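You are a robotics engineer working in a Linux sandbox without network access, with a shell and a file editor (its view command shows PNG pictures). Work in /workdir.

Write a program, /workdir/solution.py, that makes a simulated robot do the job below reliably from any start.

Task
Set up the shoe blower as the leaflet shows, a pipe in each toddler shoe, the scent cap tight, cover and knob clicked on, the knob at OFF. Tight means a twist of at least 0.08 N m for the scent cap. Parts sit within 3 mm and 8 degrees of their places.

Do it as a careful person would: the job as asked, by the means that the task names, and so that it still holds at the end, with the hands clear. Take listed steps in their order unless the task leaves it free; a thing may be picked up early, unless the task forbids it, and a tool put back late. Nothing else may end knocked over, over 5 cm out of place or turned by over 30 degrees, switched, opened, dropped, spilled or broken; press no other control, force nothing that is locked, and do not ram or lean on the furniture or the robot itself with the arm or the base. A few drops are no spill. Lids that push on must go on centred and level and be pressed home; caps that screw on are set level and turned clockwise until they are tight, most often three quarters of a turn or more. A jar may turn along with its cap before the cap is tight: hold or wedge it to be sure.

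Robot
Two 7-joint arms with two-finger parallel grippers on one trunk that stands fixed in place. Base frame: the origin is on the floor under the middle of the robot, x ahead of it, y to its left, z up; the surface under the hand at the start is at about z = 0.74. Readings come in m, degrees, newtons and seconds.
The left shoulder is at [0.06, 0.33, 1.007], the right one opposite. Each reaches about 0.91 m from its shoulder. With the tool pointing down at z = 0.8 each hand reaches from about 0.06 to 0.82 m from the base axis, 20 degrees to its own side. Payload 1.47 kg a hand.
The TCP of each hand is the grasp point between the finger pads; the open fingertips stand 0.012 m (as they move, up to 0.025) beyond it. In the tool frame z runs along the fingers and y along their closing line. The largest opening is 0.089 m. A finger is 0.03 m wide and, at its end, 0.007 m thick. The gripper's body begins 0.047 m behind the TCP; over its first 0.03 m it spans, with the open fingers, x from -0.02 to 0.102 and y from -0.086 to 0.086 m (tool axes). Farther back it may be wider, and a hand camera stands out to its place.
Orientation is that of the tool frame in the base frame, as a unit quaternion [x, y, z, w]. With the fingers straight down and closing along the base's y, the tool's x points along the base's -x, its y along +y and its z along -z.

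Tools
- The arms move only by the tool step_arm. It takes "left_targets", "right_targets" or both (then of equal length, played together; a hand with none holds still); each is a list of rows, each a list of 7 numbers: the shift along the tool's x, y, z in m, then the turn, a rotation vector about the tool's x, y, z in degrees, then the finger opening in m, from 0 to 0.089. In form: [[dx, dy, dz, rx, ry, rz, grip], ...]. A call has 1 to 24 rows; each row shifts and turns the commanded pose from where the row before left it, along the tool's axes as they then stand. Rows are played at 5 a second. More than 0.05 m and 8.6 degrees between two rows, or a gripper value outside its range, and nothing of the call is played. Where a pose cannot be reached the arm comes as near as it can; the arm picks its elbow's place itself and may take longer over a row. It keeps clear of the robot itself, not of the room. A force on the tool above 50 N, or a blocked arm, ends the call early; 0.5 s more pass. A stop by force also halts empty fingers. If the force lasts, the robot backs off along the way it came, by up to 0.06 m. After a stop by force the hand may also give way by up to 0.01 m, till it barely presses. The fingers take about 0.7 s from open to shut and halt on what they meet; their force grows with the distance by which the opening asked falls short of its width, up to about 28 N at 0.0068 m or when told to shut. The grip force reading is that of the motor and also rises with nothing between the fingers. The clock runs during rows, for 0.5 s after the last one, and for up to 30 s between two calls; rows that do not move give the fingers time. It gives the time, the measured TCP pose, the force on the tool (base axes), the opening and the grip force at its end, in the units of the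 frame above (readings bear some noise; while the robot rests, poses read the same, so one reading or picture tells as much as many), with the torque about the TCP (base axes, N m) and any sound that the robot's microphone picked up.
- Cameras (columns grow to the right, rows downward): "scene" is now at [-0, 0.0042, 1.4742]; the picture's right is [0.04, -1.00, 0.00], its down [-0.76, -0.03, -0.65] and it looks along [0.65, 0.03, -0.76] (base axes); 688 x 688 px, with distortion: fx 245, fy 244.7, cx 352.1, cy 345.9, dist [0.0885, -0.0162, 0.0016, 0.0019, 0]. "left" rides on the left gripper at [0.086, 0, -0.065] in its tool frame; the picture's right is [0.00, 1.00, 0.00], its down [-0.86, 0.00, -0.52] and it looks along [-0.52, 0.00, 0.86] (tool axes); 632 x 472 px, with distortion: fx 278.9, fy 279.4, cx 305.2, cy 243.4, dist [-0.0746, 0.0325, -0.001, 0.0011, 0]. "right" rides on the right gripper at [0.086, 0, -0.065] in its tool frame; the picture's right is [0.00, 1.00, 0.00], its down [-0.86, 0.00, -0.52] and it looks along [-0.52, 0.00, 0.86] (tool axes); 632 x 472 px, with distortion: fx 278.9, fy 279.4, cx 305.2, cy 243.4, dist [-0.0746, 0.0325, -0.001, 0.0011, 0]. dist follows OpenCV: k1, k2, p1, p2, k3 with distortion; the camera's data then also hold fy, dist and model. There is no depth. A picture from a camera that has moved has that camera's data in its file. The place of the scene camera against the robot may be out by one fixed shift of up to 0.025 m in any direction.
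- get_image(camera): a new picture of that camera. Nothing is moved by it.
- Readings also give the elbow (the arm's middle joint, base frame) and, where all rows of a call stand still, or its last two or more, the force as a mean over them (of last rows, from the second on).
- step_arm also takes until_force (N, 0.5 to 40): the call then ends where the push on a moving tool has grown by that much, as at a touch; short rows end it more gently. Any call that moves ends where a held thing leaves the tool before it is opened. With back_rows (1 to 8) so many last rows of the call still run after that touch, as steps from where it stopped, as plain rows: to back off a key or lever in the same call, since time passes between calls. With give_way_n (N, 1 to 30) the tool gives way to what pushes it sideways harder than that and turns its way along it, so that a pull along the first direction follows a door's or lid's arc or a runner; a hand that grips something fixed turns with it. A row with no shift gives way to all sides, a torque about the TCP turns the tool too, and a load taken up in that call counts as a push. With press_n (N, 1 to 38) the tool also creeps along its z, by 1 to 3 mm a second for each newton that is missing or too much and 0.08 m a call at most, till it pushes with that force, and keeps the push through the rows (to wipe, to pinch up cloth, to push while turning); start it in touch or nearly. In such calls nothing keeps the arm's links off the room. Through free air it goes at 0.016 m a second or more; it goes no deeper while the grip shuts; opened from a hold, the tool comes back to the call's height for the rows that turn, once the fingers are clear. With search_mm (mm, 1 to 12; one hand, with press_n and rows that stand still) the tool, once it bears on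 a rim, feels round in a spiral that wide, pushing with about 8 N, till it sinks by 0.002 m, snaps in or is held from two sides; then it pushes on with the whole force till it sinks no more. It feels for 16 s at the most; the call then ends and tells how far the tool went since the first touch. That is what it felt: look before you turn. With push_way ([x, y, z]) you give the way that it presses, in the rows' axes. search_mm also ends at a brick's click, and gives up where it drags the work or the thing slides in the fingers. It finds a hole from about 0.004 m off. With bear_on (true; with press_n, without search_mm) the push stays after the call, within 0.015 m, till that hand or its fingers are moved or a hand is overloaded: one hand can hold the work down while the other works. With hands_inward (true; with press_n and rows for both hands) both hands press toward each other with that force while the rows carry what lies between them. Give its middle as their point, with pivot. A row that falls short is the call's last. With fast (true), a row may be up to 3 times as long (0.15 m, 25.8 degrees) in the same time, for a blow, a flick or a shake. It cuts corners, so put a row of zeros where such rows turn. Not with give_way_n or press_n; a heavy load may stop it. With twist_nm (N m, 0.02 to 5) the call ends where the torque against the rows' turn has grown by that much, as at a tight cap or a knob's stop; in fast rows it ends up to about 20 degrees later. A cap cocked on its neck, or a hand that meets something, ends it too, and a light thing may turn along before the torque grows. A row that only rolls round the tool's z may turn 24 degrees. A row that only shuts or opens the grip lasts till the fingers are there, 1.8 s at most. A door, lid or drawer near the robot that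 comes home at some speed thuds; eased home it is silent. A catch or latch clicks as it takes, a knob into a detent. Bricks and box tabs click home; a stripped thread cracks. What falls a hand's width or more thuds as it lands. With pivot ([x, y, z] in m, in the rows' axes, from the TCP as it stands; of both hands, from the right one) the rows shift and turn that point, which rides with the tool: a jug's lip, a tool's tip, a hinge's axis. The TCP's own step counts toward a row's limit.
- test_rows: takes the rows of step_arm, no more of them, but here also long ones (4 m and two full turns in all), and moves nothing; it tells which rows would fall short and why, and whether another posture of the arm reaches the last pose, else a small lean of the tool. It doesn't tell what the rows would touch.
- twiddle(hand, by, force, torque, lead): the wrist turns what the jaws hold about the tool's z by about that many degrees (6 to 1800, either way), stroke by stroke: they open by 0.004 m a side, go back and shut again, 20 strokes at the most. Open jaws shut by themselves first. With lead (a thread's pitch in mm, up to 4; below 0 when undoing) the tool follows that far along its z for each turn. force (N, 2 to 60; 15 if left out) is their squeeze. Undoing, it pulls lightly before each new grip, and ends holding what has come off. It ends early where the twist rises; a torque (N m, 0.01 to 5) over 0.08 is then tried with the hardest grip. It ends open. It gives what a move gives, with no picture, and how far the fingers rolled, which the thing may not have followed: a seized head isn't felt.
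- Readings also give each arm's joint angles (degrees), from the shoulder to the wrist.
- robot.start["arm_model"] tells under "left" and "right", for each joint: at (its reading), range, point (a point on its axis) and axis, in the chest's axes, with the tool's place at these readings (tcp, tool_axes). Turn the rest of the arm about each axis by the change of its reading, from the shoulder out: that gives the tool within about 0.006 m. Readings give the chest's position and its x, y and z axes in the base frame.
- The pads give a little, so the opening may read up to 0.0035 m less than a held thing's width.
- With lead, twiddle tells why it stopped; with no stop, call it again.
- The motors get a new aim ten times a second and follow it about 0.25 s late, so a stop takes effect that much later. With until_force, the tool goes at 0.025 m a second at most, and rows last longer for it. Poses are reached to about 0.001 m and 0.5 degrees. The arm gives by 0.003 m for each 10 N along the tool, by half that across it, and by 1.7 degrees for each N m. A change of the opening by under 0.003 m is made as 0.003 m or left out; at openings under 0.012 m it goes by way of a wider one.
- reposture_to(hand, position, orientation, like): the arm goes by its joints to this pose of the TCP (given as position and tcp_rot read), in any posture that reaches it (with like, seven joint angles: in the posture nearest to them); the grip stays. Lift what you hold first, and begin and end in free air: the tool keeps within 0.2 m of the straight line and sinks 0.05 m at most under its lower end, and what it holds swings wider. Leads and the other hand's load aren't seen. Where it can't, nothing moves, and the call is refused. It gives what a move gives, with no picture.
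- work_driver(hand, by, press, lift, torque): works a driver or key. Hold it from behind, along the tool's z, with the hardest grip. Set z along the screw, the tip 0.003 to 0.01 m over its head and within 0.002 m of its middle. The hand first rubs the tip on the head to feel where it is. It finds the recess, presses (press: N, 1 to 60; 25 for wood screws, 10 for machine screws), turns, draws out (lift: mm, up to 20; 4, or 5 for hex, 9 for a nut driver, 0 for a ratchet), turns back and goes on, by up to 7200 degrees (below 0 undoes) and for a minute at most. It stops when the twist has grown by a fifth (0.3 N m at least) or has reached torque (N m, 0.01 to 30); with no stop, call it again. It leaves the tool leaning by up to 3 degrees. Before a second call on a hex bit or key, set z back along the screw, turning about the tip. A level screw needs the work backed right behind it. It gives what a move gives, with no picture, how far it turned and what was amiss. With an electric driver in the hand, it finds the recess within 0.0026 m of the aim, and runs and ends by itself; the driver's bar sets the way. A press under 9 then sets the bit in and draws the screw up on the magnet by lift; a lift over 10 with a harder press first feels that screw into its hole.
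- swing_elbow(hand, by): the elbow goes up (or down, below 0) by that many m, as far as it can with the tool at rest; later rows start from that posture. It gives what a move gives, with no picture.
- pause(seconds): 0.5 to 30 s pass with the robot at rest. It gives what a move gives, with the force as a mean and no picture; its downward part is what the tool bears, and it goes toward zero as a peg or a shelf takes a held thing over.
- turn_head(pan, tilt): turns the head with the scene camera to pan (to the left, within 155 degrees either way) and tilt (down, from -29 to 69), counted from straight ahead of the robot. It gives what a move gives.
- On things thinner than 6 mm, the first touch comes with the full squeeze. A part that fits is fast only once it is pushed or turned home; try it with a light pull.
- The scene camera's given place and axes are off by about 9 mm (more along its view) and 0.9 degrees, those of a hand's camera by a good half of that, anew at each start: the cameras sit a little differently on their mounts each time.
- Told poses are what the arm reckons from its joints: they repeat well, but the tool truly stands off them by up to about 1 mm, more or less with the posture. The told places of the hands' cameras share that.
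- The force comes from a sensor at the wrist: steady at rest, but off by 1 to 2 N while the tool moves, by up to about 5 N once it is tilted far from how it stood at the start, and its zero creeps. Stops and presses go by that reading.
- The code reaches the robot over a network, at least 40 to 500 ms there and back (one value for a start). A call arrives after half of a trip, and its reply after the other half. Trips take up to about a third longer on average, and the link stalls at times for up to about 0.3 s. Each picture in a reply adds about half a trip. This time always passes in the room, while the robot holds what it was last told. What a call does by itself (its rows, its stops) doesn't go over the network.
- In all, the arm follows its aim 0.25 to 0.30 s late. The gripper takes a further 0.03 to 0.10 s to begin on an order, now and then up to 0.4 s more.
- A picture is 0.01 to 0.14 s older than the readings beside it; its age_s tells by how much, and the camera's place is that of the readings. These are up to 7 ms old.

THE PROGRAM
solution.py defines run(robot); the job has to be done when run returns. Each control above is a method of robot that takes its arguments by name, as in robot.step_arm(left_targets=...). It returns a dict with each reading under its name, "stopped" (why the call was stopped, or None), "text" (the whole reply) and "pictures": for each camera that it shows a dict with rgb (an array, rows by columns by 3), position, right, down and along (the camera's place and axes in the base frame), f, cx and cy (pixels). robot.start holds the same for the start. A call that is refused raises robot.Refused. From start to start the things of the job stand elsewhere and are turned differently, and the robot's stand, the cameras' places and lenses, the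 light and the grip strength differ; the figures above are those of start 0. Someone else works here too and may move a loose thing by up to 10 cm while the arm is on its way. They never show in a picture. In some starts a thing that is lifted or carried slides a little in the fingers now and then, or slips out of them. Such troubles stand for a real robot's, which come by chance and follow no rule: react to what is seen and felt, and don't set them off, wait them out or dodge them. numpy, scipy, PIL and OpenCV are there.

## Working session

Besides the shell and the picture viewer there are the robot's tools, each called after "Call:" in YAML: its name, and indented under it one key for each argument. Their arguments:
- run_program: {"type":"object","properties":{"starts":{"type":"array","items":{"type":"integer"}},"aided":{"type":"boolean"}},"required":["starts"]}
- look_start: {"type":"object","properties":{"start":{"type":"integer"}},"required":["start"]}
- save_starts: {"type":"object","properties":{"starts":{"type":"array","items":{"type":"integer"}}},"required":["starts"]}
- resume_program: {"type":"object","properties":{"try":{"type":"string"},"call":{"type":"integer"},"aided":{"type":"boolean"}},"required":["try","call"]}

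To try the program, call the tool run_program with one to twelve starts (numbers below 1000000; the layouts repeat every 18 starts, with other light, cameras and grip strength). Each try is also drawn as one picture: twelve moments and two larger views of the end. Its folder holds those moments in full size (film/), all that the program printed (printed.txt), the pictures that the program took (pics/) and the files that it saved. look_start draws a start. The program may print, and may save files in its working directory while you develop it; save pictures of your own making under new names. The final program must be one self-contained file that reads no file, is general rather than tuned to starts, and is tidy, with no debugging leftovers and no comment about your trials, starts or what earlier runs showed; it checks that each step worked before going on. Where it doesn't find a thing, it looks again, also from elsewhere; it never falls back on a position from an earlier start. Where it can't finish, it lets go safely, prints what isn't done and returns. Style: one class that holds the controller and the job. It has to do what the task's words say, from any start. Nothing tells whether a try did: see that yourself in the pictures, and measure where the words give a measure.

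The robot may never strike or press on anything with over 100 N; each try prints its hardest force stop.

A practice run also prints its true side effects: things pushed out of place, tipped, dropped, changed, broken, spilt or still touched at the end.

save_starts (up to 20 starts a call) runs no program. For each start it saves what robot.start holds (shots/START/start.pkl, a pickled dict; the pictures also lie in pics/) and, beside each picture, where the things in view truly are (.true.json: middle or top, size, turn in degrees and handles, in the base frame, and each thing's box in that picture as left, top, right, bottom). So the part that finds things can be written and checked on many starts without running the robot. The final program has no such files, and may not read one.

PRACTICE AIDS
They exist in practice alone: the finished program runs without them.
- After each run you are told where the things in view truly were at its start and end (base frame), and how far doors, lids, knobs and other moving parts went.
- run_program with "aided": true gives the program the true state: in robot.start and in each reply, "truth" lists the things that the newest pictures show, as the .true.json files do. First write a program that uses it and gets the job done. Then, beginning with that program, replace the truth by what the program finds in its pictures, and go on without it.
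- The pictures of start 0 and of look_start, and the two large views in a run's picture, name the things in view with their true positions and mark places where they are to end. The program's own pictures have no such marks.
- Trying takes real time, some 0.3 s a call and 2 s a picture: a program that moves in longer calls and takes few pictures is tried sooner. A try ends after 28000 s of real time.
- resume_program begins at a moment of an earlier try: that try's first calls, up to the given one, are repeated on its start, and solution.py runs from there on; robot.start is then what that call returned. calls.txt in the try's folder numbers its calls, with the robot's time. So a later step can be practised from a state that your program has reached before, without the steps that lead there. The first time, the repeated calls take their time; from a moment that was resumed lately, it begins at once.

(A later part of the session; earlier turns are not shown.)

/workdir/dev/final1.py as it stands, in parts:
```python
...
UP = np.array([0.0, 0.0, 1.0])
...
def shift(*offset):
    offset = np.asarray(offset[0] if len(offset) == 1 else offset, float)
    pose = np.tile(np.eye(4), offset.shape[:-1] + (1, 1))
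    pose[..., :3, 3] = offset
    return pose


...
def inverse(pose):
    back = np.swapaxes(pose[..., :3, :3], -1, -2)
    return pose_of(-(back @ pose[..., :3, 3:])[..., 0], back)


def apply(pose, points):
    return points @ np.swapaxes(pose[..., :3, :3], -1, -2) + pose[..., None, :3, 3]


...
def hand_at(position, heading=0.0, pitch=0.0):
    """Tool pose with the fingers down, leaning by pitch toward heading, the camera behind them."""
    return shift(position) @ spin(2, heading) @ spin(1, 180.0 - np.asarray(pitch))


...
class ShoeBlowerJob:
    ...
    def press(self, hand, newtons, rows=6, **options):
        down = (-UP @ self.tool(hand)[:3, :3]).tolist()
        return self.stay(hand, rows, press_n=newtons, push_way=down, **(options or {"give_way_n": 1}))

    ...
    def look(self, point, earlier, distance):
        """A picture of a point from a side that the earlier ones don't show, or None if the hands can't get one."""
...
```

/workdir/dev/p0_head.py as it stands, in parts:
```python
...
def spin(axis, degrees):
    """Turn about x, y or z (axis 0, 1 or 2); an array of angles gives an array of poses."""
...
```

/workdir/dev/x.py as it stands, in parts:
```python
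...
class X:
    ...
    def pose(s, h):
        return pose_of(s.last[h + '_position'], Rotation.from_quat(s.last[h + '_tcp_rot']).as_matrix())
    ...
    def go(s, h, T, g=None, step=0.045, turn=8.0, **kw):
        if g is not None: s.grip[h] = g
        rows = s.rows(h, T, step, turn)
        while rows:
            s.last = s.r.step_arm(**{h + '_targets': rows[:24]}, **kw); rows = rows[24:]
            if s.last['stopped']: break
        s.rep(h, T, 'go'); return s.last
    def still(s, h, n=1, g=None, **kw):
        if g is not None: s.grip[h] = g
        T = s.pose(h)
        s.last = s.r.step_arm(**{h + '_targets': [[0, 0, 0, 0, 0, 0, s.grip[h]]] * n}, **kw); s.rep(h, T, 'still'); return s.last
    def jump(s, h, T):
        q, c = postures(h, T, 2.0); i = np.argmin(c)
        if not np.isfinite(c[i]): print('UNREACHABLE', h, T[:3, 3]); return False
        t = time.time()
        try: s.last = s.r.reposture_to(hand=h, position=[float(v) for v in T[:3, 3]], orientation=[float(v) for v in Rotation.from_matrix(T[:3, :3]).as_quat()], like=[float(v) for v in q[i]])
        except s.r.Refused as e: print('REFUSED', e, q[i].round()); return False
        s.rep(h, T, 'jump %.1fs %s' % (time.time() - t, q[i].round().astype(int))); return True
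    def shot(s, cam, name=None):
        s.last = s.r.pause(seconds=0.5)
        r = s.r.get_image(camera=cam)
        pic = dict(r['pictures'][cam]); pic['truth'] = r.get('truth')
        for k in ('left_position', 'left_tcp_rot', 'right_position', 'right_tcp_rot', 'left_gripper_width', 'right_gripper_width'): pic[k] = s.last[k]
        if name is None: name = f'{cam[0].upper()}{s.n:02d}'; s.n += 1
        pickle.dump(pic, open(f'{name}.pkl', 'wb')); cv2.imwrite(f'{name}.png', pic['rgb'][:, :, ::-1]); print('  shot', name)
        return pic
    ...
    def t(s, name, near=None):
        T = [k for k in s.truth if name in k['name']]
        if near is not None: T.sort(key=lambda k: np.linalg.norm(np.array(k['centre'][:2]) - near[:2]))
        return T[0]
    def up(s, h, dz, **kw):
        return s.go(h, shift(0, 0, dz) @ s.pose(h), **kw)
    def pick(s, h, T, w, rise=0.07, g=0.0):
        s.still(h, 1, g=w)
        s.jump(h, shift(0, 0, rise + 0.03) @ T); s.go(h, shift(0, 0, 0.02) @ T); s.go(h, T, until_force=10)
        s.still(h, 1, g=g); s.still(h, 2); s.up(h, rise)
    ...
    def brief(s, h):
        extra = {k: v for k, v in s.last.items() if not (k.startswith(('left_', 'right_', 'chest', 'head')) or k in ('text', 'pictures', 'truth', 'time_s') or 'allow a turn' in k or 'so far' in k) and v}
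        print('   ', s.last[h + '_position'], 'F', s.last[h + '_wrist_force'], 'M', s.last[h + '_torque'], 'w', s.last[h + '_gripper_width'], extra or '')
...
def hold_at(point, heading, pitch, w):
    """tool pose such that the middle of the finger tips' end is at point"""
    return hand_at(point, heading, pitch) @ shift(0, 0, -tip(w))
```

```bash
cd /workdir && grep -l riser runs/011_*/log.txt; sed -n 1,140p runs/011_start4/log.txt | cut -c1-200
```

```text
runs/011_start4/log.txt
jump 3.5s [-154   30  147  131  -17   75  136] left t6.3 [0.4  0.42 1.02] err [ 0.2  0.3 -0.2] 0.3 F [-0.2, 0.2, 0.0] w 0.0888 j [-154   31  146  132  -17   75  136] 
still right t7.6 [ 0.4099 -0.2148  1.0411] err [0. 0. 0.] 0.0 F [0.0, -0.1, -0.1] w 0.044 j [  79  -35  -47  125  -25   82 -138] 
jump 2.4s [ -75   11   93  138  -37   21 -144] right t11.5 [ 0.5327 -0.1642  0.8995] err [-0.2 -1.  -0.2] 0.2 F [-0.5, -0.4, 0.3] w 0.044 j [ -74   13   92  138  -41   22 -141] 
go right t12.8 [ 0.5327 -0.1642  0.7995] err [1.1 1.5 0.5] 0.2 F [-0.3, 0.1, 1.0] w 0.044 j [ -29   22   42  134  -76   13 -111] 
go right t14.4 [ 0.5327 -0.1642  0.7795] err [-0.7 -1.4 -0.5] 0.2 F [0.0, -0.7, 0.7] w 0.044 j [ -26   25   39  133  -84   13 -105] 
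still right t15.5 [ 0.532  -0.1656  0.779 ] err [-0.2  0.9 -0.2] 0.0 F [0.0, -0.4, 0.8] w 0.0316 j [ -26   25   39  133  -84   13 -105] 
still right t16.6 [ 0.5318 -0.1647  0.7788] err [ 0.   0.  -0.1] 0.0 F [-0.2, -0.2, 0.8] w 0.0316 j [ -26   25   39  133  -84   13 -105] 
go right t17.7 [ 0.5318 -0.1647  0.8687] err [-0.2 -0.7  0.7] 0.2 F [-0.5, -0.7, 0.5] w 0.0316 j [ -51    9   68  139  -40   15 -140] 
  shot R00
jump 2.9s [  21   46   12   76  -26   37 -146] right t21.6 [0.7137 0.0258 0.8685] err [0.2 0.2 0.4] 0.2 F [-0.4, -0.2, 0.4] w 0.0316 j [  21   46   13   76  -27   38 -145] 
go right t22.5 [0.7137 0.0258 0.8315] err [-0.6  1.2  1.4] 0.3 F [-0.8, -0.4, 1.4] w 0.0316 j [  21   49   12   77  -29   34 -143] 
  shot R01
press 3 {'give_way_n': 1} 26.0
    [0.7127, 0.0251, 0.8243] F [0.2, -0.6, 0.4] M [-0.04, -0.08, -0.03] w 0.0316 
press 6 {'give_way_n': 1} 27.9
    [0.7134, 0.0252, 0.818] F [-0.8, -1.0, 4.6] M [-0.05, -0.03, 0.01] w 0.0316 
press 10 {'give_way_n': 1} 29.9
    [0.7133, 0.025, 0.8178] F [-1.8, -1.4, 9.5] M [-0.04, -0.03, 0.03] w 0.0316 
press 15 {'give_way_n': 1} 31.8
    [0.7128, 0.0247, 0.8172] F [-0.5, -0.5, 13.5] M [0.01, -0.09, 0.04] w 0.0316 
press 20 {'give_way_n': 1} 33.7
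    [0.7126, 0.0248, 0.8169] F [-0.7, -1.5, 18.9] M [0.04, -0.16, 0.03] w 0.0316 
press 25 {'give_way_n': 1} 35.6
    [0.7122, 0.0244, 0.8161] F [1.7, 0.3, 22.8] M [-0.04, -0.23, 0.02] w 0.0316 {'heard': 'snap'}
press 30 {'give_way_n': 1} 37.6
    [0.7123, 0.0246, 0.8154] F [1.7, 0.3, 27.8] M [0.11, -0.32, 0.01] w 0.0316 
press 35 {'give_way_n': 1} 40.0
    [0.7121, 0.0247, 0.8128] F [-3.1, -2.3, 3.1] M [0.01, 0.05, -0.01] w 0.0316 {'stopped': 'stopped in row 6 (right hand): the arm was blocked (hand on something outside); the commanded pose is now t
  shot R02
press 1 {'give_way_n': 1} 43.4
    [0.7121, 0.0246, 0.8128] F [-0.2, -0.5, 0.9] M [0.01, 0.04, 0.02] w 0.0316 
still right t44.9 [0.7121 0.0246 0.8128] err [-0.2 -0.7 -0.7] 0.0 F [-0.1, -0.1, 0.8] w 0.0505 j [  22   49   10   81  -33   26 -140] 
go right t46.1 [0.7119 0.0239 0.8721] err [-1.   0.2 -0.3] 0.1 F [0.0, -0.2, 0.5] w 0.0505 j [  20   44   13   81  -30   33 -142] 
  shot R03
still right t48.5 [0.7119 0.0243 0.8721] err [0. 0. 0.] 0.0 F [-0.2, -0.4, 0.7] w 0.0464 j [  20   44   13   80  -30   33 -142] 
jump 1.0s [ -13   17   40  110  -21   43 -152] right t50.1 [ 0.5966 -0.1061  0.9301] err [-0.5 -0.6 -0.1] 0.5 F [-0.2, -0.9, 0.3] w 0.0464 j [ -13   17   39  111  -21   42 -152] 
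go right t51.5 [ 0.5966 -0.1061  0.8201] err [-0.5  0.9  0.1] 0.4 F [0.0, 0.0, 0.5] w 0.0464 j [  -7   28   31  114  -34   31 -142] 
go right t53.0 [ 0.5966 -0.1061  0.8001] err [ 0.3 -0.8 -0.2] 0.4 F [-0.1, -0.5, 0.3] w 0.0464 j [  -6   31   29  114  -36   29 -141] 
still right t54.1 [ 0.5969 -0.1069  0.7999] err [-0.2 -0.2 -0.2] 0.4 F [-0.3, -0.2, 0.2] w 0.0297 j [  -5   30   29  114  -37   28 -140] 
still right t55.2 [ 0.5967 -0.1071  0.7997] err [0. 0. 0.] 0.0 F [-0.3, -0.3, 0.3] w 0.0297 j [  -5   30   29  114  -37   28 -140] 
go right t56.6 [ 0.5967 -0.1071  0.8997] err [0.3 0.1 0.6] 0.2 F [0.1, -0.2, 0.1] w 0.0297 j [ -12   20   38  112  -25   40 -150] 
jump 2.7s [   7   41   34   81  -31   51 -152] right t58.9 [0.6559 0.0158 0.8971] err [ 0.1  0.  -0.1] 0.4 F [-0.1, 0.0, 0.3] w 0.0297 j [   6   41   35   81  -33   52 -151] 
go right t60.6 [0.6559 0.0158 0.8601] err [-0.1  0.3  0.3] 0.3 F [0.0, -0.2, 0.3] w 0.0297 j [   7   44   32   83  -33   47 -151] 
  shot R04
press 3 {'give_way_n': 1} 64.0
    [0.6563, 0.0158, 0.8526] F [-0.2, -0.5, 0.4] M [0.01, -0.01, 0.01] w 0.0297 
press 6 {'give_way_n': 1} 65.9
    [0.6562, 0.0154, 0.8364] F [-1.8, -1.4, 3.9] M [-0.02, 0.03, 0.0] w 0.0297 
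press 10 {'give_way_n': 1} 67.8
    [0.656, 0.0153, 0.8363] F [0.2, -0.3, 8.3] M [-0.02, 0.0, 0.01] w 0.0297 
press 15 {'give_way_n': 1} 69.7
    [0.6559, 0.0154, 0.8362] F [-0.6, -0.4, 13.7] M [-0.13, 0.0, 0.01] w 0.0297 
press 20 {'give_way_n': 1} 71.6
    [0.6557, 0.0153, 0.8361] F [0.4, 0.3, 18.4] M [-0.15, -0.07, 0.01] w 0.0297 
press 25 {'give_way_n': 1} 73.5
    [0.6556, 0.0152, 0.8362] F [-1.5, -1.8, 24.9] M [-0.23, -0.06, 0.02] w 0.0297 
press 30 {'give_way_n': 1} 75.5
    [0.6556, 0.0154, 0.8361] F [2.5, 1.0, 29.3] M [0.08, -0.11, 0.12] w 0.0297 
press 35 {'give_way_n': 1} 77.4
    [0.6555, 0.0153, 0.8359] F [0.9, -0.4, 33.7] M [0.01, -0.18, 0.12] w 0.0292 
press 1 {'give_way_n': 1} 79.3
    [0.6554, 0.0146, 0.8359] F [2.1, 1.1, 4.3] M [0.1, -0.17, 0.03] w 0.0292 
still right t82.0 [0.6554 0.0146 0.8359] err [-1.1  0.  -1. ] 0.5 F [-0.1, 0.0, 0.4] w 0.0505 j [   7   45   31   84  -34   44 -149] 
go right t83.1 [0.6543 0.0146 0.8949] err [-1.2 -1.5 -3.4] 0.2 F [0.4, -0.3, 0.1] w 0.0505 j [   6   41   34   83  -31   50 -152] 
  shot R05
   T riser tube [0.662, 0.018, 0.81] -82.0 0 [0.785, 0.835]
   T riser tube [0.603, -0.163, 0.773] -90.0 0 [0.748, 0.798]
   T riser tube [0.603, -0.221, 0.773] -90.0 0 [0.748, 0.798]
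   T riser tube [0.603, -0.279, 0.773] -90.0 0 [0.748, 0.798]
still right t85.8 [0.6534 0.013  0.8915] err [0. 0. 0.] 0.0 F [0.0, -0.1, 0.4] w 0.0397 j [   6   41   34   83  -31   50 -151] 
jump 0.8s [   7   39   19   71  -21   58 -150] right t87.1 [ 0.7275 -0.105   0.9439] err [ 0.6 -0.5 -0. ] 0.3 F [0.2, 0.1, 0.1] w 0.0397 j [   7   40   20   71  -21   58 -150] 
go right t88.4 [ 0.7275 -0.105   0.8539] err [-0.7  0.1 -0.6] 0.3 F [-0.4, -0.8, -0.2] w 0.0392 j [   7   44   18   78  -24   47 -146] 
go right t89.9 [ 0.7275 -0.105   0.8339] err [0.5 0.1 1.1] 0.4 F [-0.3, 0.0, 0.4] w 0.0397 j [   7   46   18   78  -24   45 -147] 
still right t91.0 [ 0.728  -0.1049  0.835 ] err [-0.1 -0.2 -0.1] 0.1 F [-0.4, -0.1, 0.2] w 0.0208 j [   7   46   18   78  -24   45 -147] 
still right t92.1 [ 0.7279 -0.1051  0.8349] err [0. 0. 0.] 0.0 F [-0.3, -0.2, 0.2] w 0.0208 j [   7   46   18   78  -24   45 -147] 
go right t93.2 [ 0.7279 -0.1051  0.9149] err [-0.9  0.4  0.1] 0.0 F [-0.2, -0.2, -0.4] w 0.0208 j [   6   41   20   74  -22   54 -149] 
  shot R06
   T air pipe [0.708, -0.104, 0.868] -90.0 0 [0.828, 0.909]
   T air pipe [0.709, -0.163, 0.789] -90.0 0 [0.748, 0.829]
   T air pipe [0.709, -0.221, 0.789] -90.0 0 [0.748, 0.829]
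   T air pipe [0.709, -0.279, 0.789] -90.0 0 [0.748, 0.829]
jump 1.3s [  18   35   21   80  -24   57 -134] right t96.0 [0.6395 0.018  0.9364] err [ 0.   0.1 -0.2] 0.2 F [0.3, -0.5, 0.0] w 0.0208 j [  18   35   22   80  -24   57 -134] 
go right t97.7 [0.6395 0.018  0.9004] err [0.6 0.  1.2] 0.2 F [-0.2, -0.1, -0.1] w 0.0208 j [  18   36   21   83  -26   52 -133] 
  shot R07
   T air pipe [0.621, 0.019, 0.856] -90.0 0 [0.815, 0.897]
   T air pipe [0.709, -0.163, 0.789] -90.0 0 [0.748, 0.829]
   T air pipe [0.709, -0.221, 0.789] -90.0 0 [0.748, 0.829]
   T air pipe [0.709, -0.279, 0.789] -90.0 0 [0.748, 0.829]
press 3 {'give_way_n': 1} 101.1
    [0.6403, 0.0181, 0.8925] F [-0.3, -0.1, 0.0] M [0.0, -0.05, 0.01] w 0.0208 
press 6 {'give_way_n': 1} 103.0
    [0.6398, 0.018, 0.8749] F [-0.3, -0.1, 0.6] M [0.01, -0.02, 0.01] w 0.0208 
press 10 {'give_way_n': 1} 104.9
    [0.6394, 0.0183, 0.8748] F [-1.1, -0.8, 9.0] M [0.04, -0.08, 0.0] w 0.0208 
press 15 {'give_way_n': 1} 106.8
    [0.6394, 0.0183, 0.8748] F [-1.7, -1.4, 14.7] M [-0.01, -0.01, 0.01] w 0.0208 
press 20 {'give_way_n': 1} 108.8
    [0.6393, 0.018, 0.8748] F [-0.2, -0.3, 19.1] M [0.03, -0.2, 0.0] w 0.0208 
press 25 {'give_way_n': 1} 110.7
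    [0.6391, 0.0179, 0.8748] F [-1.2, -0.5, 24.0] M [-0.03, -0.21, -0.01] w 0.0208 
press 30 {'give_way_n': 1} 112.6
    [0.6388, 0.0178, 0.8746] F [-0.3, 0.5, 28.5] M [-0.06, -0.31, -0.01] w 0.0208 
press 35 {'give_way_n': 1} 114.5
    [0.6389, 0.0178, 0.8737] F [0.4, -0.4, 33.6] M [0.0, -0.39, 0.0] w 0.0208 
  shot R08
   T riser tube [0.662, 0.018, 0.81] -82.0 0 [0.785, 0.835]
   T air pipe [0.621, 0.019, 0.829] -90.0 0 [0.788, 0.87]
   T riser tube [0.603, -0.163, 0.773] -90.0 0 [0.748, 0.798]
   T air pipe [0.709, -0.163, 0.789] -90.0 0 [0.748, 0.829]
   T riser tube [0.603, -0.221, 0.773] -90.0 0 [0.748, 0.798]
   T air pipe [0.709, -0.221, 0.789] -90.0 0 [0.748, 0.829]
   T riser tube [0.603, -0.279, 0.773] -90.0 0 [0.748, 0.798]
   T air pipe [0.709, -0.279, 0.789] -90.0 0 [0.748, 0.829]
press 1 {'give_way_n': 1} 117.9
    [0.6374, 0.0149, 0.8737] F [1.6, 1.0, 3.3] M [0.04, -0.27, 0.03] w 0.0208 
still right t120.7 [0.6374 0.0149 0.8737] err [-0.7 -0.3 -1.2] 1.0 F [-0.4, 0.0, 0.4] w 0.0497 j [  17   37   20   86  -27   48 -131] 
go right t122.0 [0.6367 0.0146 0.9325] err [-1.4 -0.9 -3.3] 0.1 F [-0.4, 0.2, -0.2] w 0.0497 j [  17   34   22   83  -25   55 -134] 
  shot R09
   T riser tube [0.661, 0.018, 0.811] -84.0 4 [0.785, 0.837]
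   T air pipe [0.619, 0.018, 0.825] -89.0 9 [0.776, 0.874]
   T riser tube [0.603, -0.163, 0.773] -90.0 0 [0.748, 0.798]
   T air pipe [0.709, -0.163, 0.789] -90.0 0 [0.748, 0.829]
   T riser tube [0.603, -0.221, 0.773] -90.0 0 [0.748, 0.798]
   T air pipe [0.709, -0.221, 0.789] -90.0 0 [0.748, 0.829]
   T riser tube [0.603, -0.279, 0.773] -90.0 0 [0.748, 0.798]
   T air pipe [0.709, -0.279, 0.789] -90.0 0 [0.748, 0.829]
```

```bash
cd /workdir
cat > dev/e10.py <<'EOF'
def run(robot):
    sys.stdout = open('log.txt', 'w', buffering=1)
    x = X(robot); x.truth = robot.start['truth']; h = 'right'
    f = x.t('air filter')['centre']; O = np.array([f[0] + 0.119, f[1] + 0.410, 0.74])
    print('O', O)
    x.jump('left', hand_at([0.40, 0.52, 1.02], -45))
    def tell(tag):
        p = x.shot(h)
        for k in p['truth'] or []:
            if ('pipe' in k['name'] or 'riser' in k['name']) and k['centre'][1] > O[1] - 0.2: print('   T', tag, k['name'], k['centre'], k['yaw'], k['tilt'], k.get('foot_top_z'))
    def rock(by, n, centre, press):
        T = x.pose(h); R = T[:3, :3]; piv = apply(inverse(T), np.array([centre]))[0]
        x.last = robot.step_arm(right_targets=[[0, 0, 0, *map(float, R.T @ [0, by / n, 0]), 0.0]] * n + [[0, 0, 0, 0, 0, 0, 0.0]] * 3, pivot=[*map(float, piv)], press_n=press, push_way=[*map(float, R.T @ -UP)])
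        print('rock', by); x.brief(h)
    def slide(d, n=3):
        R = x.pose(h)[:3, :3]
        x.last = robot.step_arm(right_targets=[[*map(float, R.T @ d / n), 0, 0, 0, 0.0]] * n + [[0, 0, 0, 0, 0, 0, 0.0]] * 3)
        print('slide', d); x.brief(h)
    def unload():
        for i in range(4):
            F = np.array(x.last[h + '_wrist_force']) - zero
            if abs(F[2]) < 0.4: break
            slide(np.array([0, 0, np.clip(F[2] * 0.0004, -0.002, 0.002)]), 1)
    spots = [-0.150, -0.055, 0.055]
    for i, y in enumerate(spots):
        c = np.array(x.t('riser', O + [-0.059, -0.273 - 0.058 * i, 0])['centre'])
        x.pick(h, hold_at(c + [0, 0, 0.003], 10, 15, 0.030), 0.046, 0.10)
        T = hold_at(O + [0, y, 0.065 + 0.028], 25, 15, 0.030)
        x.jump(h, shift(0, 0, 0.04) @ T); x.go(h, shift(0, 0, 0.003) @ T)
        x.press(h, 3, 6, give_way_n=1); x.press(h, 10, 6, search_mm=4); x.press(h, 5, 6, give_way_n=1); x.press(h, 1, 6, give_way_n=1)
        x.still(h, 2, g=0.05); x.up(h, 0.07); x.up(h, 0.03)
    for i, y in list(enumerate(spots))[::-1]:
        p = O + [0.082, -0.273 - 0.058 * (2 - i), 0.0795]
        x.pick(h, hold_at(p + [-0.012, 0, -0.010], 0, 15, 0.020), 0.04, 0.13)
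        T = hold_at(O + [-0.018, y, 0.095 + 0.047 - 0.010], 0, 15, 0.020)
        x.jump(h, shift(0, 0, 0.05) @ T); x.go(h, shift(0, 0, 0.004) @ T); x.still(h, 4); zero = np.array(x.last[h + '_wrist_force'])
        x.press(h, 3, 6, give_way_n=1); x.press(h, 10, 6, search_mm=4); x.press(h, 6, 6, give_way_n=1); tell('seated')
        if i == 2:
            rock(8, 8, O + [0, y, 0.070], 3); tell('back')
            rock(-8, 8, O + [0, y, 0.070], 5); tell('level'); x.press(h, 1, 6); unload()
        elif i == 1:
            x.press(h, 1, 6, give_way_n=1); unload(); slide(np.array([0.004, 0, 0.0005])); tell('pushed +x')
        else:
            x.press(h, 1, 6, give_way_n=1); unload(); slide(np.array([-0.003, 0, 0.0])); tell('pushed -x')
        x.still(h, 2, g=0.026); tell('opened'); x.still(h, 2, g=0.05); x.up(h, 0.06); tell('left')
        robot.pause(seconds=15); tell('15 s')
    x.look(h, O + [-0.05, -0.050, 0.07], 0.25, 90, 30); robot.pause(seconds=30); tell('end')
EOF
cd dev && cat p0_head.py p1_kin.py x.py e10.py > ../solution.py && cd .. && python3 -c "import ast;ast.parse(open('solution.py').read())" && grep -n "^def \|^[A-Z_]* =" dev/p0_head.py dev/p1_kin.py | head -60
```

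```text
dev/p0_head.py:13:MM = 0.001
dev/p0_head.py:14:HANDS = ("left", "right")
dev/p0_head.py:15:UP = np.array([0.0, 0.0, 1.0])
dev/p0_head.py:16:OPEN = 0.089
dev/p0_head.py:21:def spin(axis, degrees):
dev/p0_head.py:32:def shift(*offset):
dev/p0_head.py:39:def pose_of(position, rotation):
dev/p0_head.py:45:def inverse(pose):
dev/p0_head.py:50:def apply(pose, points):
dev/p0_head.py:54:def twist(change):
dev/p0_head.py:59:def unit(vectors):
dev/p0_head.py:63:def wrap(degrees):
dev/p0_head.py:67:def gap(a, b):
dev/p0_head.py:73:def blend(a, b, share):
dev/p0_head.py:78:def turn_onto(a, b):
dev/p0_head.py:84:def tilt_of(pose):
dev/p0_head.py:88:def lean_of(pose):
dev/p0_head.py:93:def yaw_of(pose):
dev/p0_head.py:97:def hand_at(position, heading=0.0, pitch=0.0):
dev/p1_kin.py:4:SHOULDER = {"left": np.array([0.06, 0.33, 1.007]), "right": np.array([0.06, -0.33, 1.007])}
dev/p1_kin.py:5:SIDE = {"left": 1.0, "right": -1.0}
dev/p1_kin.py:6:UPPER_ARM = np.array([0.0525, 0.0, 0.293])
dev/p1_kin.py:7:FOREARM = np.array([-0.0775, 0.0, 0.3425])
dev/p1_kin.py:8:WRIST = np.array([-0.076, 0.0, 0.2468])
dev/p1_kin.py:9:LOWEST = np.array([-175.0, -116.0, -175.0, -3.0, -175.0, -95.0, -175.0])
dev/p1_kin.py:10:HIGHEST = np.array([175.0, 118.0, 175.0, 181.0, 175.0, 178.0, 175.0])
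dev/p1_kin.py:13:def forward(hand, joints):
dev/p1_kin.py:25:def postures(hand, tools, step=4.0):
```

Call:
run_program:
  starts: [16,4]
  aided: true

```text
start 16: the program ran to its end; ended at 358 s after 147 calls; force stops 0; side effects: none; picture: runs/025_start16/film.png
truly, at the start (base frame, m): riser tube middle [0.603, -0.205, 0.773], turned -90.0 degrees; air pipe middle [0.709, -0.205, 0.789], turned -90.0 degrees; riser tube middle [0.603, -0.263, 0.773], turned -90.0 degrees; air pipe middle [0.709, -0.263, 0.789], turned -90.0 degrees; riser tube middle [0.595, -0.326, 0.773], turned -30.0 degrees; air pipe middle [0.709, -0.321, 0.789], turned -90.0 degrees; riser tube middle [0.603, -0.379, 0.773], turned -90.0 degrees; air pipe middle [0.709, -0.379, 0.789], turned -90.0 degrees; air filter middle [0.543, -0.342, 0.77], turned -90.0 degrees; scent cartridge middle [0.539, -0.186, 0.769], turned -67.0 degrees; red toddler shoe middle [0.502, 0.409, 0.778], turned -85.0 degrees; red toddler shoe middle [0.682, 0.412, 0.778], turned -91.0 degrees; blue toddler shoe middle [0.592, 0.419, 0.778], turned -92.0 degrees; blue toddler shoe middle [0.798, 0.417, 0.778], turned 77.0 degrees; filter cover middle [0.48, -0.342, 0.762], turned -90.0 degrees; scent cap middle [0.473, -0.211, 0.763], turned -73.0 degrees
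truly, at the end (base frame, m): riser tube middle [0.69, -0.065, 0.81], turned -74.0 degrees; air pipe middle [0.614, 0.127, 0.792], turned -93.0 degrees; riser tube middle [0.686, 0.03, 0.81], turned -90.0 degrees; air pipe middle [0.621, 0.008, 0.792], turned -90.0 degrees; riser tube middle [0.725, 0.127, 0.81], turned -137.0 degrees; air pipe middle [0.619, -0.081, 0.792], turned -94.0 degrees; riser tube middle [0.603, -0.379, 0.773], turned -90.0 degrees; air pipe middle [0.709, -0.379, 0.789], turned -90.0 degrees; air filter middle [0.543, -0.342, 0.77], turned -90.0 degrees; scent cartridge middle [0.539, -0.186, 0.769], turned -67.0 degrees; red toddler shoe middle [0.502, 0.409, 0.778], turned -85.0 degrees; red toddler shoe middle [0.682, 0.412, 0.778], turned -91.0 degrees; blue toddler shoe middle [0.592, 0.419, 0.778], turned -92.0 degrees; blue toddler shoe middle [0.798, 0.417, 0.778], turned 77.0 degrees; filter cover middle [0.48, -0.342, 0.762], turned -90.0 degrees; scent cap middle [0.473, -0.211, 0.763], turned -73.0 degrees

start 4: the program ran to its end; ended at 350 s after 147 calls; force stops 0; side effects: none; picture: runs/025_start4/film.png
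truly, at the start (base frame, m): riser tube middle [0.603, -0.105, 0.773], turned -90.0 degrees; air pipe middle [0.709, -0.105, 0.789], turned -90.0 degrees; riser tube middle [0.603, -0.163, 0.773], turned -90.0 degrees; air pipe middle [0.709, -0.163, 0.789], turned -90.0 degrees; riser tube middle [0.603, -0.221, 0.773], turned -90.0 degrees; air pipe middle [0.709, -0.221, 0.789], turned -90.0 degrees; riser tube middle [0.603, -0.279, 0.773], turned -90.0 degrees; air pipe middle [0.709, -0.279, 0.789], turned -90.0 degrees; air filter middle [0.543, -0.242, 0.77], turned -90.0 degrees; scent cartridge middle [0.54, -0.105, 0.769], turned -90.0 degrees; red toddler shoe middle [0.503, 0.504, 0.778], turned -87.0 degrees; red toddler shoe middle [0.683, 0.501, 0.778], turned -93.0 degrees; blue toddler shoe middle [0.593, 0.51, 0.778], turned -94.0 degrees; blue toddler shoe middle [0.775, 0.597, 0.778], turned 98.0 degrees; filter cover middle [0.399, -0.227, 0.754], turned 3.0 degrees; scent cap middle [0.483, -0.121, 0.763], turned 162.0 degrees
truly, at the end (base frame, m): riser tube middle [0.661, 0.019, 0.811], turned -78.0 degrees; air pipe middle [0.655, 0.144, 0.786], turned -122.0 degrees; riser tube middle [0.661, 0.114, 0.811], turned -98.0 degrees; air pipe middle [0.619, 0.115, 0.824], turned -91.0 degrees; riser tube middle [0.587, 0.23, 0.761], turned -118.0 degrees; air pipe middle [0.619, 0.018, 0.825], turned -88.0 degrees; riser tube middle [0.603, -0.279, 0.773], turned -90.0 degrees; air pipe middle [0.709, -0.279, 0.789], turned -90.0 degrees; air filter middle [0.543, -0.242, 0.77], turned -90.0 degrees; scent cartridge middle [0.54, -0.105, 0.769], turned -90.0 degrees; red toddler shoe middle [0.503, 0.504, 0.778], turned -87.0 degrees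; red toddler shoe middle [0.683, 0.501, 0.778], turned -93.0 degrees; blue toddler shoe middle [0.593, 0.51, 0.778], turned -94.0 degrees; blue toddler shoe middle [0.775, 0.597, 0.778], turned 98.0 degrees; filter cover middle [0.399, -0.227, 0.754], turned 3.0 degrees; scent cap middle [0.483, -0.121, 0.763], turned 162.0 degrees
```

```bash
cd /workdir; grep -n "   T \|^rock\|^slide\|^O " -A0 runs/025_start4/log.txt | cut -c1-150; echo; sed -n 1,40p runs/025_start16/log.txt | cut -c1-260
```

```text
1:O [0.662 0.168 0.74 ]
--
80:   T seated riser tube [0.662, 0.019, 0.81] -77.0 0 [0.785, 0.835]
81:   T seated air pipe [0.648, 0.132, 0.814] -89.0 1 [0.773, 0.856]
82:   T seated riser tube [0.662, 0.114, 0.81] -99.0 0 [0.785, 0.835]
83:   T seated riser tube [0.587, 0.23, 0.761] -118.0 90 [0.74, 0.782]
84:rock 8
--
87:   T back riser tube [0.662, 0.019, 0.81] -77.0 0 [0.785, 0.835]
88:   T back air pipe [0.647, 0.132, 0.815] -89.0 3 [0.772, 0.859]
89:   T back riser tube [0.662, 0.114, 0.81] -99.0 0 [0.785, 0.835]
90:   T back riser tube [0.587, 0.23, 0.761] -118.0 90 [0.74, 0.782]
91:rock -8
--
94:   T level riser tube [0.662, 0.019, 0.81] -77.0 0 [0.785, 0.835]
95:   T level air pipe [0.647, 0.132, 0.814] -89.0 5 [0.768, 0.859]
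96:   T level riser tube [0.661, 0.114, 0.81] -98.0 1 [0.785, 0.836]
97:   T level riser tube [0.587, 0.23, 0.761] -118.0 90 [0.74, 0.782]
--
102:   T opened riser tube [0.662, 0.019, 0.81] -77.0 0 [0.785, 0.835]
103:   T opened air pipe [0.652, 0.127, 0.807] -99.0 29 [0.744, 0.869]
104:   T opened riser tube [0.662, 0.113, 0.811] -97.0 4 [0.785, 0.837]
105:   T opened riser tube [0.587, 0.23, 0.761] -118.0 90 [0.74, 0.782]
--
109:   T left riser tube [0.662, 0.019, 0.81] -77.0 0 [0.785, 0.835]
110:   T left air pipe [0.655, 0.144, 0.786] -122.0 58 [0.737, 0.836]
111:   T left riser tube [0.663, 0.115, 0.81] -97.0 0 [0.785, 0.835]
112:   T left riser tube [0.587, 0.23, 0.761] -118.0 90 [0.74, 0.782]
--
114:   T 15 s riser tube [0.662, 0.019, 0.81] -77.0 0 [0.785, 0.835]
115:   T 15 s air pipe [0.655, 0.144, 0.786] -122.0 58 [0.737, 0.836]
116:   T 15 s riser tube [0.663, 0.115, 0.81] -97.0 0 [0.785, 0.835]
117:   T 15 s riser tube [0.587, 0.23, 0.761] -118.0 90 [0.74, 0.782]
--
135:   T seated riser tube [0.662, 0.019, 0.81] -77.0 0 [0.785, 0.835]
136:   T seated air pipe [0.655, 0.144, 0.786] -122.0 58 [0.737, 0.836]
137:   T seated riser tube [0.663, 0.115, 0.81] -98.0 1 [0.785, 0.835]
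138:   T seated air pipe [0.621, 0.115, 0.828] -90.0 5 [0.784, 0.872]
139:   T seated riser tube [0.587, 0.23, 0.761] -118.0 90 [0.74, 0.782]
--
142:slide [0.     0.     0.0004]
--
144:slide [0.     0.     0.0002]
--
146:slide [0.004  0.     0.0005]
--
149:   T pushed +x riser tube [0.662, 0.019, 0.81] -77.0 0 [0.785, 0.835]
150:   T pushed +x air pipe [0.655, 0.144, 0.786] -122.0 58 [0.737, 0.836]
151:   T pushed +x riser tube [0.663, 0.115, 0.81] -97.0 2 [0.785, 0.836]
152:   T pushed +x air pipe [0.623, 0.114, 0.829] -90.0 5 [0.786, 0.873]
153:   T pushed +x riser tube [0.587, 0.23, 0.761] -118.0 90 [0.74, 0.782]
--
156:   T opened riser tube [0.662, 0.019, 0.81] -77.0 0 [0.785, 0.835]
157:   T opened air pipe [0.655, 0.144, 0.786] -122.0 58 [0.737, 0.836]
158:   T opened riser tube [0.661, 0.114, 0.811] -99.0 4 [0.785, 0.837]
159:   T opened air pipe [0.619, 0.116, 0.824] -92.0 9 [0.775, 0.874]
160:   T opened riser tube [0.587, 0.23, 0.761] -118.0 90 [0.74, 0.782]
--
164:   T left riser tube [0.662, 0.019, 0.81] -77.0 0 [0.785, 0.835]
165:   T left air pipe [0.655, 0.144, 0.786] -122.0 58 [0.737, 0.836]
166:   T left riser tube [0.661, 0.114, 0.811] -99.0 4 [0.785, 0.837]
167:   T left air pipe [0.619, 0.116, 0.824] -92.0 9 [0.775, 0.874]
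168:   T left riser tube [0.587, 0.23, 0.761] -118.0 90 [0.74, 0.782]
--
170:   T 15 s riser tube [0.662, 0.019, 0.81] -77.0 0 [0.785, 0.835]
171:   T 15 s air pipe [0.655, 0.144, 0.786] -122.0 58 [0.737, 0.836]
172:   T 15 s riser tube [0.661, 0.114, 0.811] -99.0 4 [0.785, 0.837]
173:   T 15 s air pipe [0.619, 0.116, 0.824] -92.0 9 [0.775, 0.874]
174:   T 15 s riser tube [0.587, 0.23, 0.761] -118.0 90 [0.74, 0.782]
--
192:   T seated riser tube [0.662, 0.02, 0.81] -77.0 1 [0.785, 0.836]
193:   T seated air pipe [0.655, 0.144, 0.786] -122.0 58 [0.737, 0.836]
194:   T seated riser tube [0.661, 0.114, 0.811] -98.0 4 [0.785, 0.837]
195:   T seated air pipe [0.619, 0.115, 0.824] -92.0 9 [0.775, 0.874]
196:   T seated riser tube [0.587, 0.23, 0.761] -118.0 90 [0.74, 0.782]
197:   T seated air pipe [0.621, 0.018, 0.827] -88.0 3 [0.784, 0.871]
--
200:slide [0.     0.     0.0003]
--
202:slide [0.     0.     0.0002]
--
204:slide [-0.003  0.     0.   ]
--
207:   T pushed -x riser tube [0.661, 0.019, 0.811] -78.0 4 [0.785, 0.837]
208:   T pushed -x air pipe [0.655, 0.144, 0.786] -122.0 58 [0.737, 0.836]
209:   T pushed -x riser tube [0.661, 0.114, 0.811] -98.0 4 [0.785, 0.837]
210:   T pushed -x air pipe [0.619, 0.115, 0.824] -91.0 9 [0.775, 0.874]
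211:   T pushed -x riser tube [0.587, 0.23, 0.761] -118.0 90 [0.74, 0.782]
212:   T pushed -x air pipe [0.618, 0.017, 0.829] -88.0 3 [0.785, 0.872]
--
215:   T opened riser tube [0.661, 0.019, 0.811] -78.0 4 [0.785, 0.837]
216:   T opened air pipe [0.655, 0.144, 0.786] -122.0 58 [0.737, 0.836]
217:   T opened riser tube [0.661, 0.114, 0.811] -98.0 4 [0.785, 0.837]
218:   T opened air pipe [0.619, 0.115, 0.824] -91.0 9 [0.775, 0.874]
219:   T opened riser tube [0.587, 0.23, 0.761] -118.0 90 [0.74, 0.782]
220:   T opened air pipe [0.619, 0.018, 0.825] -88.0 8 [0.776, 0.873]
--
224:   T left riser tube [0.661, 0.019, 0.811] -78.0 4 [0.785, 0.837]
225:   T left air pipe [0.655, 0.144, 0.786] -122.0 58 [0.737, 0.836]
226:   T left riser tube [0.661, 0.114, 0.811] -98.0 4 [0.785, 0.837]
227:   T left air pipe [0.619, 0.115, 0.824] -91.0 9 [0.775, 0.874]
228:   T left riser tube [0.587, 0.23, 0.761] -118.0 90 [0.74, 0.782]
229:   T left air pipe [0.619, 0.018, 0.825] -88.0 8 [0.776, 0.873]
--
231:   T 15 s riser tube [0.661, 0.019, 0.811] -78.0 4 [0.785, 0.837]
232:   T 15 s air pipe [0.655, 0.144, 0.786] -122.0 58 [0.737, 0.836]
233:   T 15 s riser tube [0.661, 0.114, 0.811] -98.0 4 [0.785, 0.837]
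234:   T 15 s air pipe [0.619, 0.115, 0.824] -91.0 9 [0.775, 0.874]
235:   T 15 s riser tube [0.587, 0.23, 0.761] -118.0 90 [0.74, 0.782]
236:   T 15 s air pipe [0.619, 0.018, 0.825] -88.0 8 [0.776, 0.873]
--
240:   T end riser tube [0.661, 0.019, 0.811] -78.0 4 [0.785, 0.837]
241:   T end air pipe [0.655, 0.144, 0.786] -122.0 58 [0.737, 0.836]
242:   T end riser tube [0.661, 0.114, 0.811] -98.0 4 [0.785, 0.837]
243:   T end air pipe [0.619, 0.115, 0.824] -91.0 9 [0.775, 0.874]
244:   T end riser tube [0.587, 0.23, 0.761] -118.0 90 [0.74, 0.782]
245:   T end air pipe [0.619, 0.018, 0.825] -88.0 8 [0.776, 0.873]

O [0.662 0.068 0.74 ]
jump 3.2s [  2 -19 -27 125  -9  72 114] left t5.8 [0.4  0.52 1.02] err [ 0.3 -0.1 -0.1] 0.2 F [0.2, 0.2, -0.2] w 0.0888 j [  2 -19 -27 126  -9  72 114] 
still right t7.0 [ 0.3848 -0.2569  1.064 ] err [0. 0. 0.] 0.1 F [-0.2, 0.3, -0.4] w 0.0456 j [  73  -43  -42  126  -27   89 -139] 
jump 2.3s [ -53   23   72  117  -33   45 -154] right t10.3 [ 0.5966 -0.2061  0.9301] err [0.4 0.3 0.4] 0.2 F [0.2, -0.2, -0.1] w 0.0456 j [ -53   22   72  117  -33   45 -154] 
go right t11.6 [ 0.5966 -0.2061  0.8201] err [-0.3  0.6 -0.6] 0.2 F [0.1, 0.1, 0.9] w 0.0456 j [ -39   32   53  120  -50   33 -142] 
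go right t13.0 [ 0.5966 -0.2061  0.8001] err [-0.4 -0.3 -0.3] 0.4 F [0.2, -0.2, 0.3] w 0.0456 j [ -37   34   50  120  -53   31 -140] 
still right t14.2 [ 0.5962 -0.2064  0.7998] err [ 0.2 -0.2  0.2] 0.1 F [0.0, 0.2, 0.2] w 0.0296 j [ -37   34   50  120  -52   31 -140] 
still right t15.2 [ 0.5964 -0.2066  0.8   ] err [0. 0. 0.] 0.1 F [0.0, 0.1, 0.3] w 0.0296 j [ -37   34   50  120  -52   31 -140] 
go right t16.5 [ 0.5964 -0.2066  0.9   ] err [-0.2 -0.5 -0.3] 0.2 F [0.3, -0.5, 0.0] w 0.0296 j [ -49   24   66  119  -36   41 -152] 
jump 2.6s [ -21   40   54   95  -42   50 -158] right t18.7 [ 0.6562 -0.0847  0.8971] err [ 0.4 -0.8  0.4] 0.2 F [0.0, -0.2, 0.1] w 0.0296 j [ -20   40   54   95  -42   49 -158] 
go right t20.3 [ 0.6562 -0.0847  0.8601] err [ 0.1  0.7 -0.2] 0.2 F [0.2, -0.3, 0.0] w 0.0296 j [ -19   43   51   96  -44   46 -156] 
press 3 {'give_way_n': 1} 22.1
    [0.6561, -0.0838, 0.8512] F [-0.3, -0.5, 0.1] M [0.02, -0.04, 0.01] w 0.0296 
press 10 {'search_mm': 4} 30.2
    [0.6551, -0.0853, 0.8365] F [0.0, -0.4, 0.7] M [0.06, 0.01, 0.01] w 0.0292 {'stopped': 'stopped in row 6 (right hand): it sank and bears again, or is held from two sides; the commanded pose is now the measured one', 'the right tool went since the first tou
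press 5 {'give_way_n': 1} 32.0
    [0.6549, -0.0854, 0.8366] F [0.1, 0.1, 4.2] M [0.02, -0.01, 0.0] w 0.0292 
press 1 {'give_way_n': 1} 33.9
    [0.6548, -0.0853, 0.8365] F [0.7, 0.1, 0.7] M [0.01, -0.03, 0.01] w 0.0292 
still right t35.1 [ 0.6548 -0.0853  0.8365] err [ 0.  -0.1  0. ] 0.1 F [0.0, -0.2, 0.4] w 0.0504 j [ -19   43   49   99  -47   40 -154] 
go right t36.1 [ 0.6548 -0.0854  0.9065] err [ 0.4 -0.8 -0.3] 0.0 F [0.3, -0.7, 0.4] w 0.0504 j [ -22   38   54   97  -41   47 -159] 
go right t37.0 [ 0.6552 -0.0862  0.9362] err [ 0.1  0.6 -0.3] 0.0 F [-0.1, -0.3, 0.1] w 0.0504 j [ -23   36   56   95  -38   50 -160] 
still right t38.0 [ 0.6553 -0.0856  0.9359] err [-0.5  0.3  1.1] 0.1 F [-0.4, -0.2, 0.3] w 0.0464 j [ -23   36   57   95  -38   50 -160] 
jump 1.0s [ -66   26   79  119  -37   45 -158] right t39.7 [ 0.5966 -0.2641  0.9301] err [-0.1 -0.1  0.3] 0.2 F [0.0, -0.2, 0.1] w 0.0464 j [ -66   26   79  119  -37   45 -158] 
go right t40.9 [ 0.5966 -0.2641  0.8201] err [0.3 0.4 0.3] 0.1 F [0.0, -0.1, 0.3] w 0.0464 j [ -51   34   59  122  -52   33 -148] 
go right t42.4 [ 0.5966 -0.2641  0.8001] err [ 0.2  0.  -0.6] 0.4 F [-0.1, -0.2, 0.5] w 0.0464 j [ -48   36   55  122  -55   31 -146] 
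still right t43.4 [ 0.5968 -0.2641  0.7995] err [0.  0.  0.4] 0.0 F [0.1, -0.1, 0.6] w 0.0296 j [ -48   36   55  122  -55   31 -146] 
still right t44.4 [ 0.5968 -0.2641  0.7999] err [0. 0. 0.] 0.0 F [0.1, -0.2, 0.7] w 0.0296 j [ -48   36   55  122  -55   31 -146] 
go right t45.7 [ 0.5968 -0.2641  0.8999] err [ 0.  -0.4 -0.3] 0.2 F [-0.1, -0.5, -0.1] w 0.0296 j [ -62   27   73  121  -39   41 -157] 
jump 3.7s [   2   42   40   82  -35   52 -156] right t48.5 [0.6562 0.0103 0.8971] err [ 0.4 -1.1  0.2] 0.2 F [-0.3, -0.5, 0.0] w 0.0288 j [   2   42   40   82  -35   52 -156] 
go right t50.1 [0.6562 0.0103 0.8601] err [-0.4  0.9  0.2] 0.3 F [-0.4, -0.1, 0.3] w 0.0288 j [   2   45   38   84  -37   48 -154] 
press 3 {'give_way_n': 1} 52.0
    [0.6566, 0.0113, 0.8529] F [1.2, -0.1, 0.7] M [0.04, -0.04, 0.0] w 0.0288 
press 10 {'search_mm': 4} 70.2
    [0.6583, 0.0123, 0.8363] F [-3.4, -2.4, 6.3] M [0.01, 0.06, 0.02] w 0.0288 {'the right tool went since the first touch': [0.0014, 0.0009, -0.0001]}
press 5 {'give_way_n': 1} 72.0
    [0.6581, 0.012, 0.8362] F [-0.9, -0.4, 5.2] M [0.05, -0.04, 0.01] w 0.0288 
press 1 {'give_way_n': 1} 73.9
    [0.6579, 0.0111, 0.8366] F [-0.4, -0.2, 0.2] M [0.02, -0.04, -0.01] w 0.0288 
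still right t75.1 [0.6579 0.0111 0.8366] err [0.1 0.  0.2] 0.0 F [-0.4, -0.3, 0.4] w 0.05 j [   3   47   37   83  -38   46 -154] 
```

```bash
cd /workdir && grep -c "" runs/011_start4/calls.txt && tail -32 runs/011_start4/calls.txt | cut -c1-170; grep -n "UNREACH\|REFUSED" runs/025_start*/log.txt | cut -c1-200
```

```text
81
50 82.0 s step_arm
51 83.1 s step_arm
52 84.3 s pause
53 84.5 s get_image
54 85.8 s step_arm
55 87.1 s reposture_to
56 88.4 s step_arm
57 89.9 s step_arm
58 91.0 s step_arm
59 92.1 s step_arm
60 93.2 s step_arm
61 94.5 s pause
62 94.7 s get_image
63 96.0 s reposture_to
64 97.7 s step_arm
65 98.9 s pause
66 99.1 s get_image
67 101.1 s step_arm
68 103.0 s step_arm
69 104.9 s step_arm
70 106.8 s step_arm
71 108.8 s step_arm
72 110.7 s step_arm
73 112.6 s step_arm
74 114.5 s step_arm
75 115.7 s pause
76 115.9 s get_image
77 117.9 s step_arm
78 120.7 s step_arm
79 122.0 s step_arm
80 123.2 s pause
81 123.4 s get_image
runs/025_start4/log.txt:50:UNREACHABLE right [0.6562 0.2203 0.8971]
runs/025_start4/log.txt:70:UNREACHABLE right [0.6375 0.223  0.9464]
```

```bash
cd /workdir && cat > dev/e11.py <<'EOF'
def run(robot):
    sys.stdout = open('log.txt', 'w', buffering=1)
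    x = X(robot); h = 'right'; O = np.array([0.662, 0.168, 0.74]); y = -0.150; x.grip[h] = 0.0
    out = open('short.txt', 'w', buffering=1)
    def tell(tag):
        p = x.shot(h); r = {}
        for k in p['truth'] or []:
            if ('pipe' in k['name'] or 'riser' in k['name']) and k['centre'][1] > O[1] - 0.2: r[k['name'][0]] = k
        print('%-12s' % tag, *[(k['centre'], k['yaw'], k['tilt'], k.get('foot_top_z')) for n, k in sorted(r.items())], x.last[h + '_wrist_force'], file=out)
        return r
    def rock(by, n, centre, press=None):
        T = x.pose(h); R = T[:3, :3]; piv = apply(inverse(T), np.array([centre]))[0]
        kw = dict(press_n=press, push_way=[*map(float, R.T @ -UP)]) if press else {}
        x.last = robot.step_arm(right_targets=[[0, 0, 0, *map(float, R.T @ [0, by / n, 0]), 0.0]] * n + [[0, 0, 0, 0, 0, 0, 0.0]] * 3, pivot=[*map(float, piv)], **kw)
        print('rock', by); x.brief(h)
    def slide(d, n=3):
        R = x.pose(h)[:3, :3]
        x.last = robot.step_arm(right_targets=[[*map(float, R.T @ np.array(d) / n), 0, 0, 0, 0.0]] * n + [[0, 0, 0, 0, 0, 0, 0.0]] * 3)
        print('slide', d); x.brief(h)
    def unload():
        x.press(h, 1, 8, give_way_n=1); x.still(h, 3)
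    r = tell('begin'); T0 = x.pose(h); G = inverse(shift(0.621, 0.019, 0.829)) @ T0
    P = O + [0, y, 0.070]
    trials = {
        'plain': lambda: None,
        'rock back': lambda: (rock(8, 8, P, 2), tell(' back'), rock(-8, 8, P, 3), unload()),
        'stay back 8': lambda: rock(8, 8, P, 1),
        'stay back 4': lambda: rock(4, 4, P, 1),
        '+x 1.5': lambda: slide([0.0015, 0, 0.0005]),
        '+x 4': lambda: slide([0.004, 0, 0.001]),
        'low pivot': lambda: (rock(5, 5, O + [0, y, 0.045], 2), tell(' back'), rock(-5, 5, O + [0, y, 0.045], 3), unload()),
        'sideways': lambda: slide([0, 0.004, 0.001]),
    }
    for name, act in trials.items():
        unload(); tell(' level'); act(); tell(' held')
        x.still(h, 3, g=0.026); tell(name); x.still(h, 2, g=0.034); robot.pause(seconds=8); r = tell(' later')
        k = r['a']; T = shift(k['centre']) @ spin(1, -k['tilt']) @ G
        x.go(h, shift(0, 0, 0.004) @ T); x.go(h, T); x.still(h, 3, g=0.0); x.go(h, shift(0, 0, 0.001) @ T0, step=0.002, turn=2)
        x.press(h, 8, 6, give_way_n=1)
EOF
cd dev && cat p0_head.py p1_kin.py x.py e11.py > ../solution.py && cd .. && python3 -c "import ast;ast.parse(open('solution.py').read())" && sed -n 21,40p dev/p0_head.py
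```

```text
def spin(axis, degrees):
    """Turn about x, y or z (axis 0, 1 or 2); an array of angles gives an array of poses."""
    angle = np.radians(degrees)
    i, j = (axis + 1) % 3, (axis + 2) % 3
    pose = np.tile(np.eye(4), np.shape(angle) + (1, 1))
    pose[..., i, i] = pose[..., j, j] = np.cos(angle)
    pose[..., j, i] = np.sin(angle)
    pose[..., i, j] = -np.sin(angle)
    return pose


def shift(*offset):
    offset = np.asarray(offset[0] if len(offset) == 1 else offset, float)
    pose = np.tile(np.eye(4), offset.shape[:-1] + (1, 1))
    pose[..., :3, 3] = offset
    return pose


def pose_of(position, rotation):
    pose = shift(position)
```

Call:
resume_program:
  try: "011_start4"
  call: 69
  aided: true

```text
start 4: the program ran to its end; ended at 369 s after 163 calls; force stops 0; side effects: blower elbow0 is still touched; picture: runs/026_start4/film.png
truly, at the start (base frame, m): riser tube middle [0.603, -0.105, 0.773], turned -90.0 degrees; air pipe middle [0.709, -0.105, 0.789], turned -90.0 degrees; riser tube middle [0.603, -0.163, 0.773], turned -90.0 degrees; air pipe middle [0.709, -0.163, 0.789], turned -90.0 degrees; riser tube middle [0.603, -0.221, 0.773], turned -90.0 degrees; air pipe middle [0.709, -0.221, 0.789], turned -90.0 degrees; riser tube middle [0.603, -0.279, 0.773], turned -90.0 degrees; air pipe middle [0.709, -0.279, 0.789], turned -90.0 degrees; air filter middle [0.543, -0.242, 0.77], turned -90.0 degrees; scent cartridge middle [0.54, -0.105, 0.769], turned -90.0 degrees; red toddler shoe middle [0.503, 0.504, 0.778], turned -87.0 degrees; red toddler shoe middle [0.683, 0.501, 0.778], turned -93.0 degrees; blue toddler shoe middle [0.593, 0.51, 0.778], turned -94.0 degrees; blue toddler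 shoe middle [0.775, 0.597, 0.778], turned 98.0 degrees; filter cover middle [0.399, -0.227, 0.754], turned 3.0 degrees; scent cap middle [0.483, -0.121, 0.763], turned 162.0 degrees
truly, at the end (base frame, m): riser tube middle [0.662, 0.018, 0.81], turned -83.0 degrees; air pipe middle [0.62, 0.019, 0.828], turned -90.0 degrees; riser tube middle [0.603, -0.163, 0.773], turned -90.0 degrees; air pipe middle [0.709, -0.163, 0.789], turned -90.0 degrees; riser tube middle [0.603, -0.221, 0.773], turned -90.0 degrees; air pipe middle [0.709, -0.221, 0.789], turned -90.0 degrees; riser tube middle [0.603, -0.279, 0.773], turned -90.0 degrees; air pipe middle [0.709, -0.279, 0.789], turned -90.0 degrees; air filter middle [0.543, -0.242, 0.77], turned -90.0 degrees; scent cartridge middle [0.54, -0.105, 0.769], turned -90.0 degrees; red toddler shoe middle [0.503, 0.504, 0.778], turned -87.0 degrees; red toddler shoe middle [0.683, 0.501, 0.778], turned -93.0 degrees; blue toddler shoe middle [0.593, 0.51, 0.778], turned -94.0 degrees; blue toddler shoe middle [0.775, 0.597, 0.778], turned 98.0 degrees; filter cover middle [0.399, -0.227, 0.754], turned 3.0 degrees; scent cap middle [0.483, -0.121, 0.763], turned 162.0 degrees
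```

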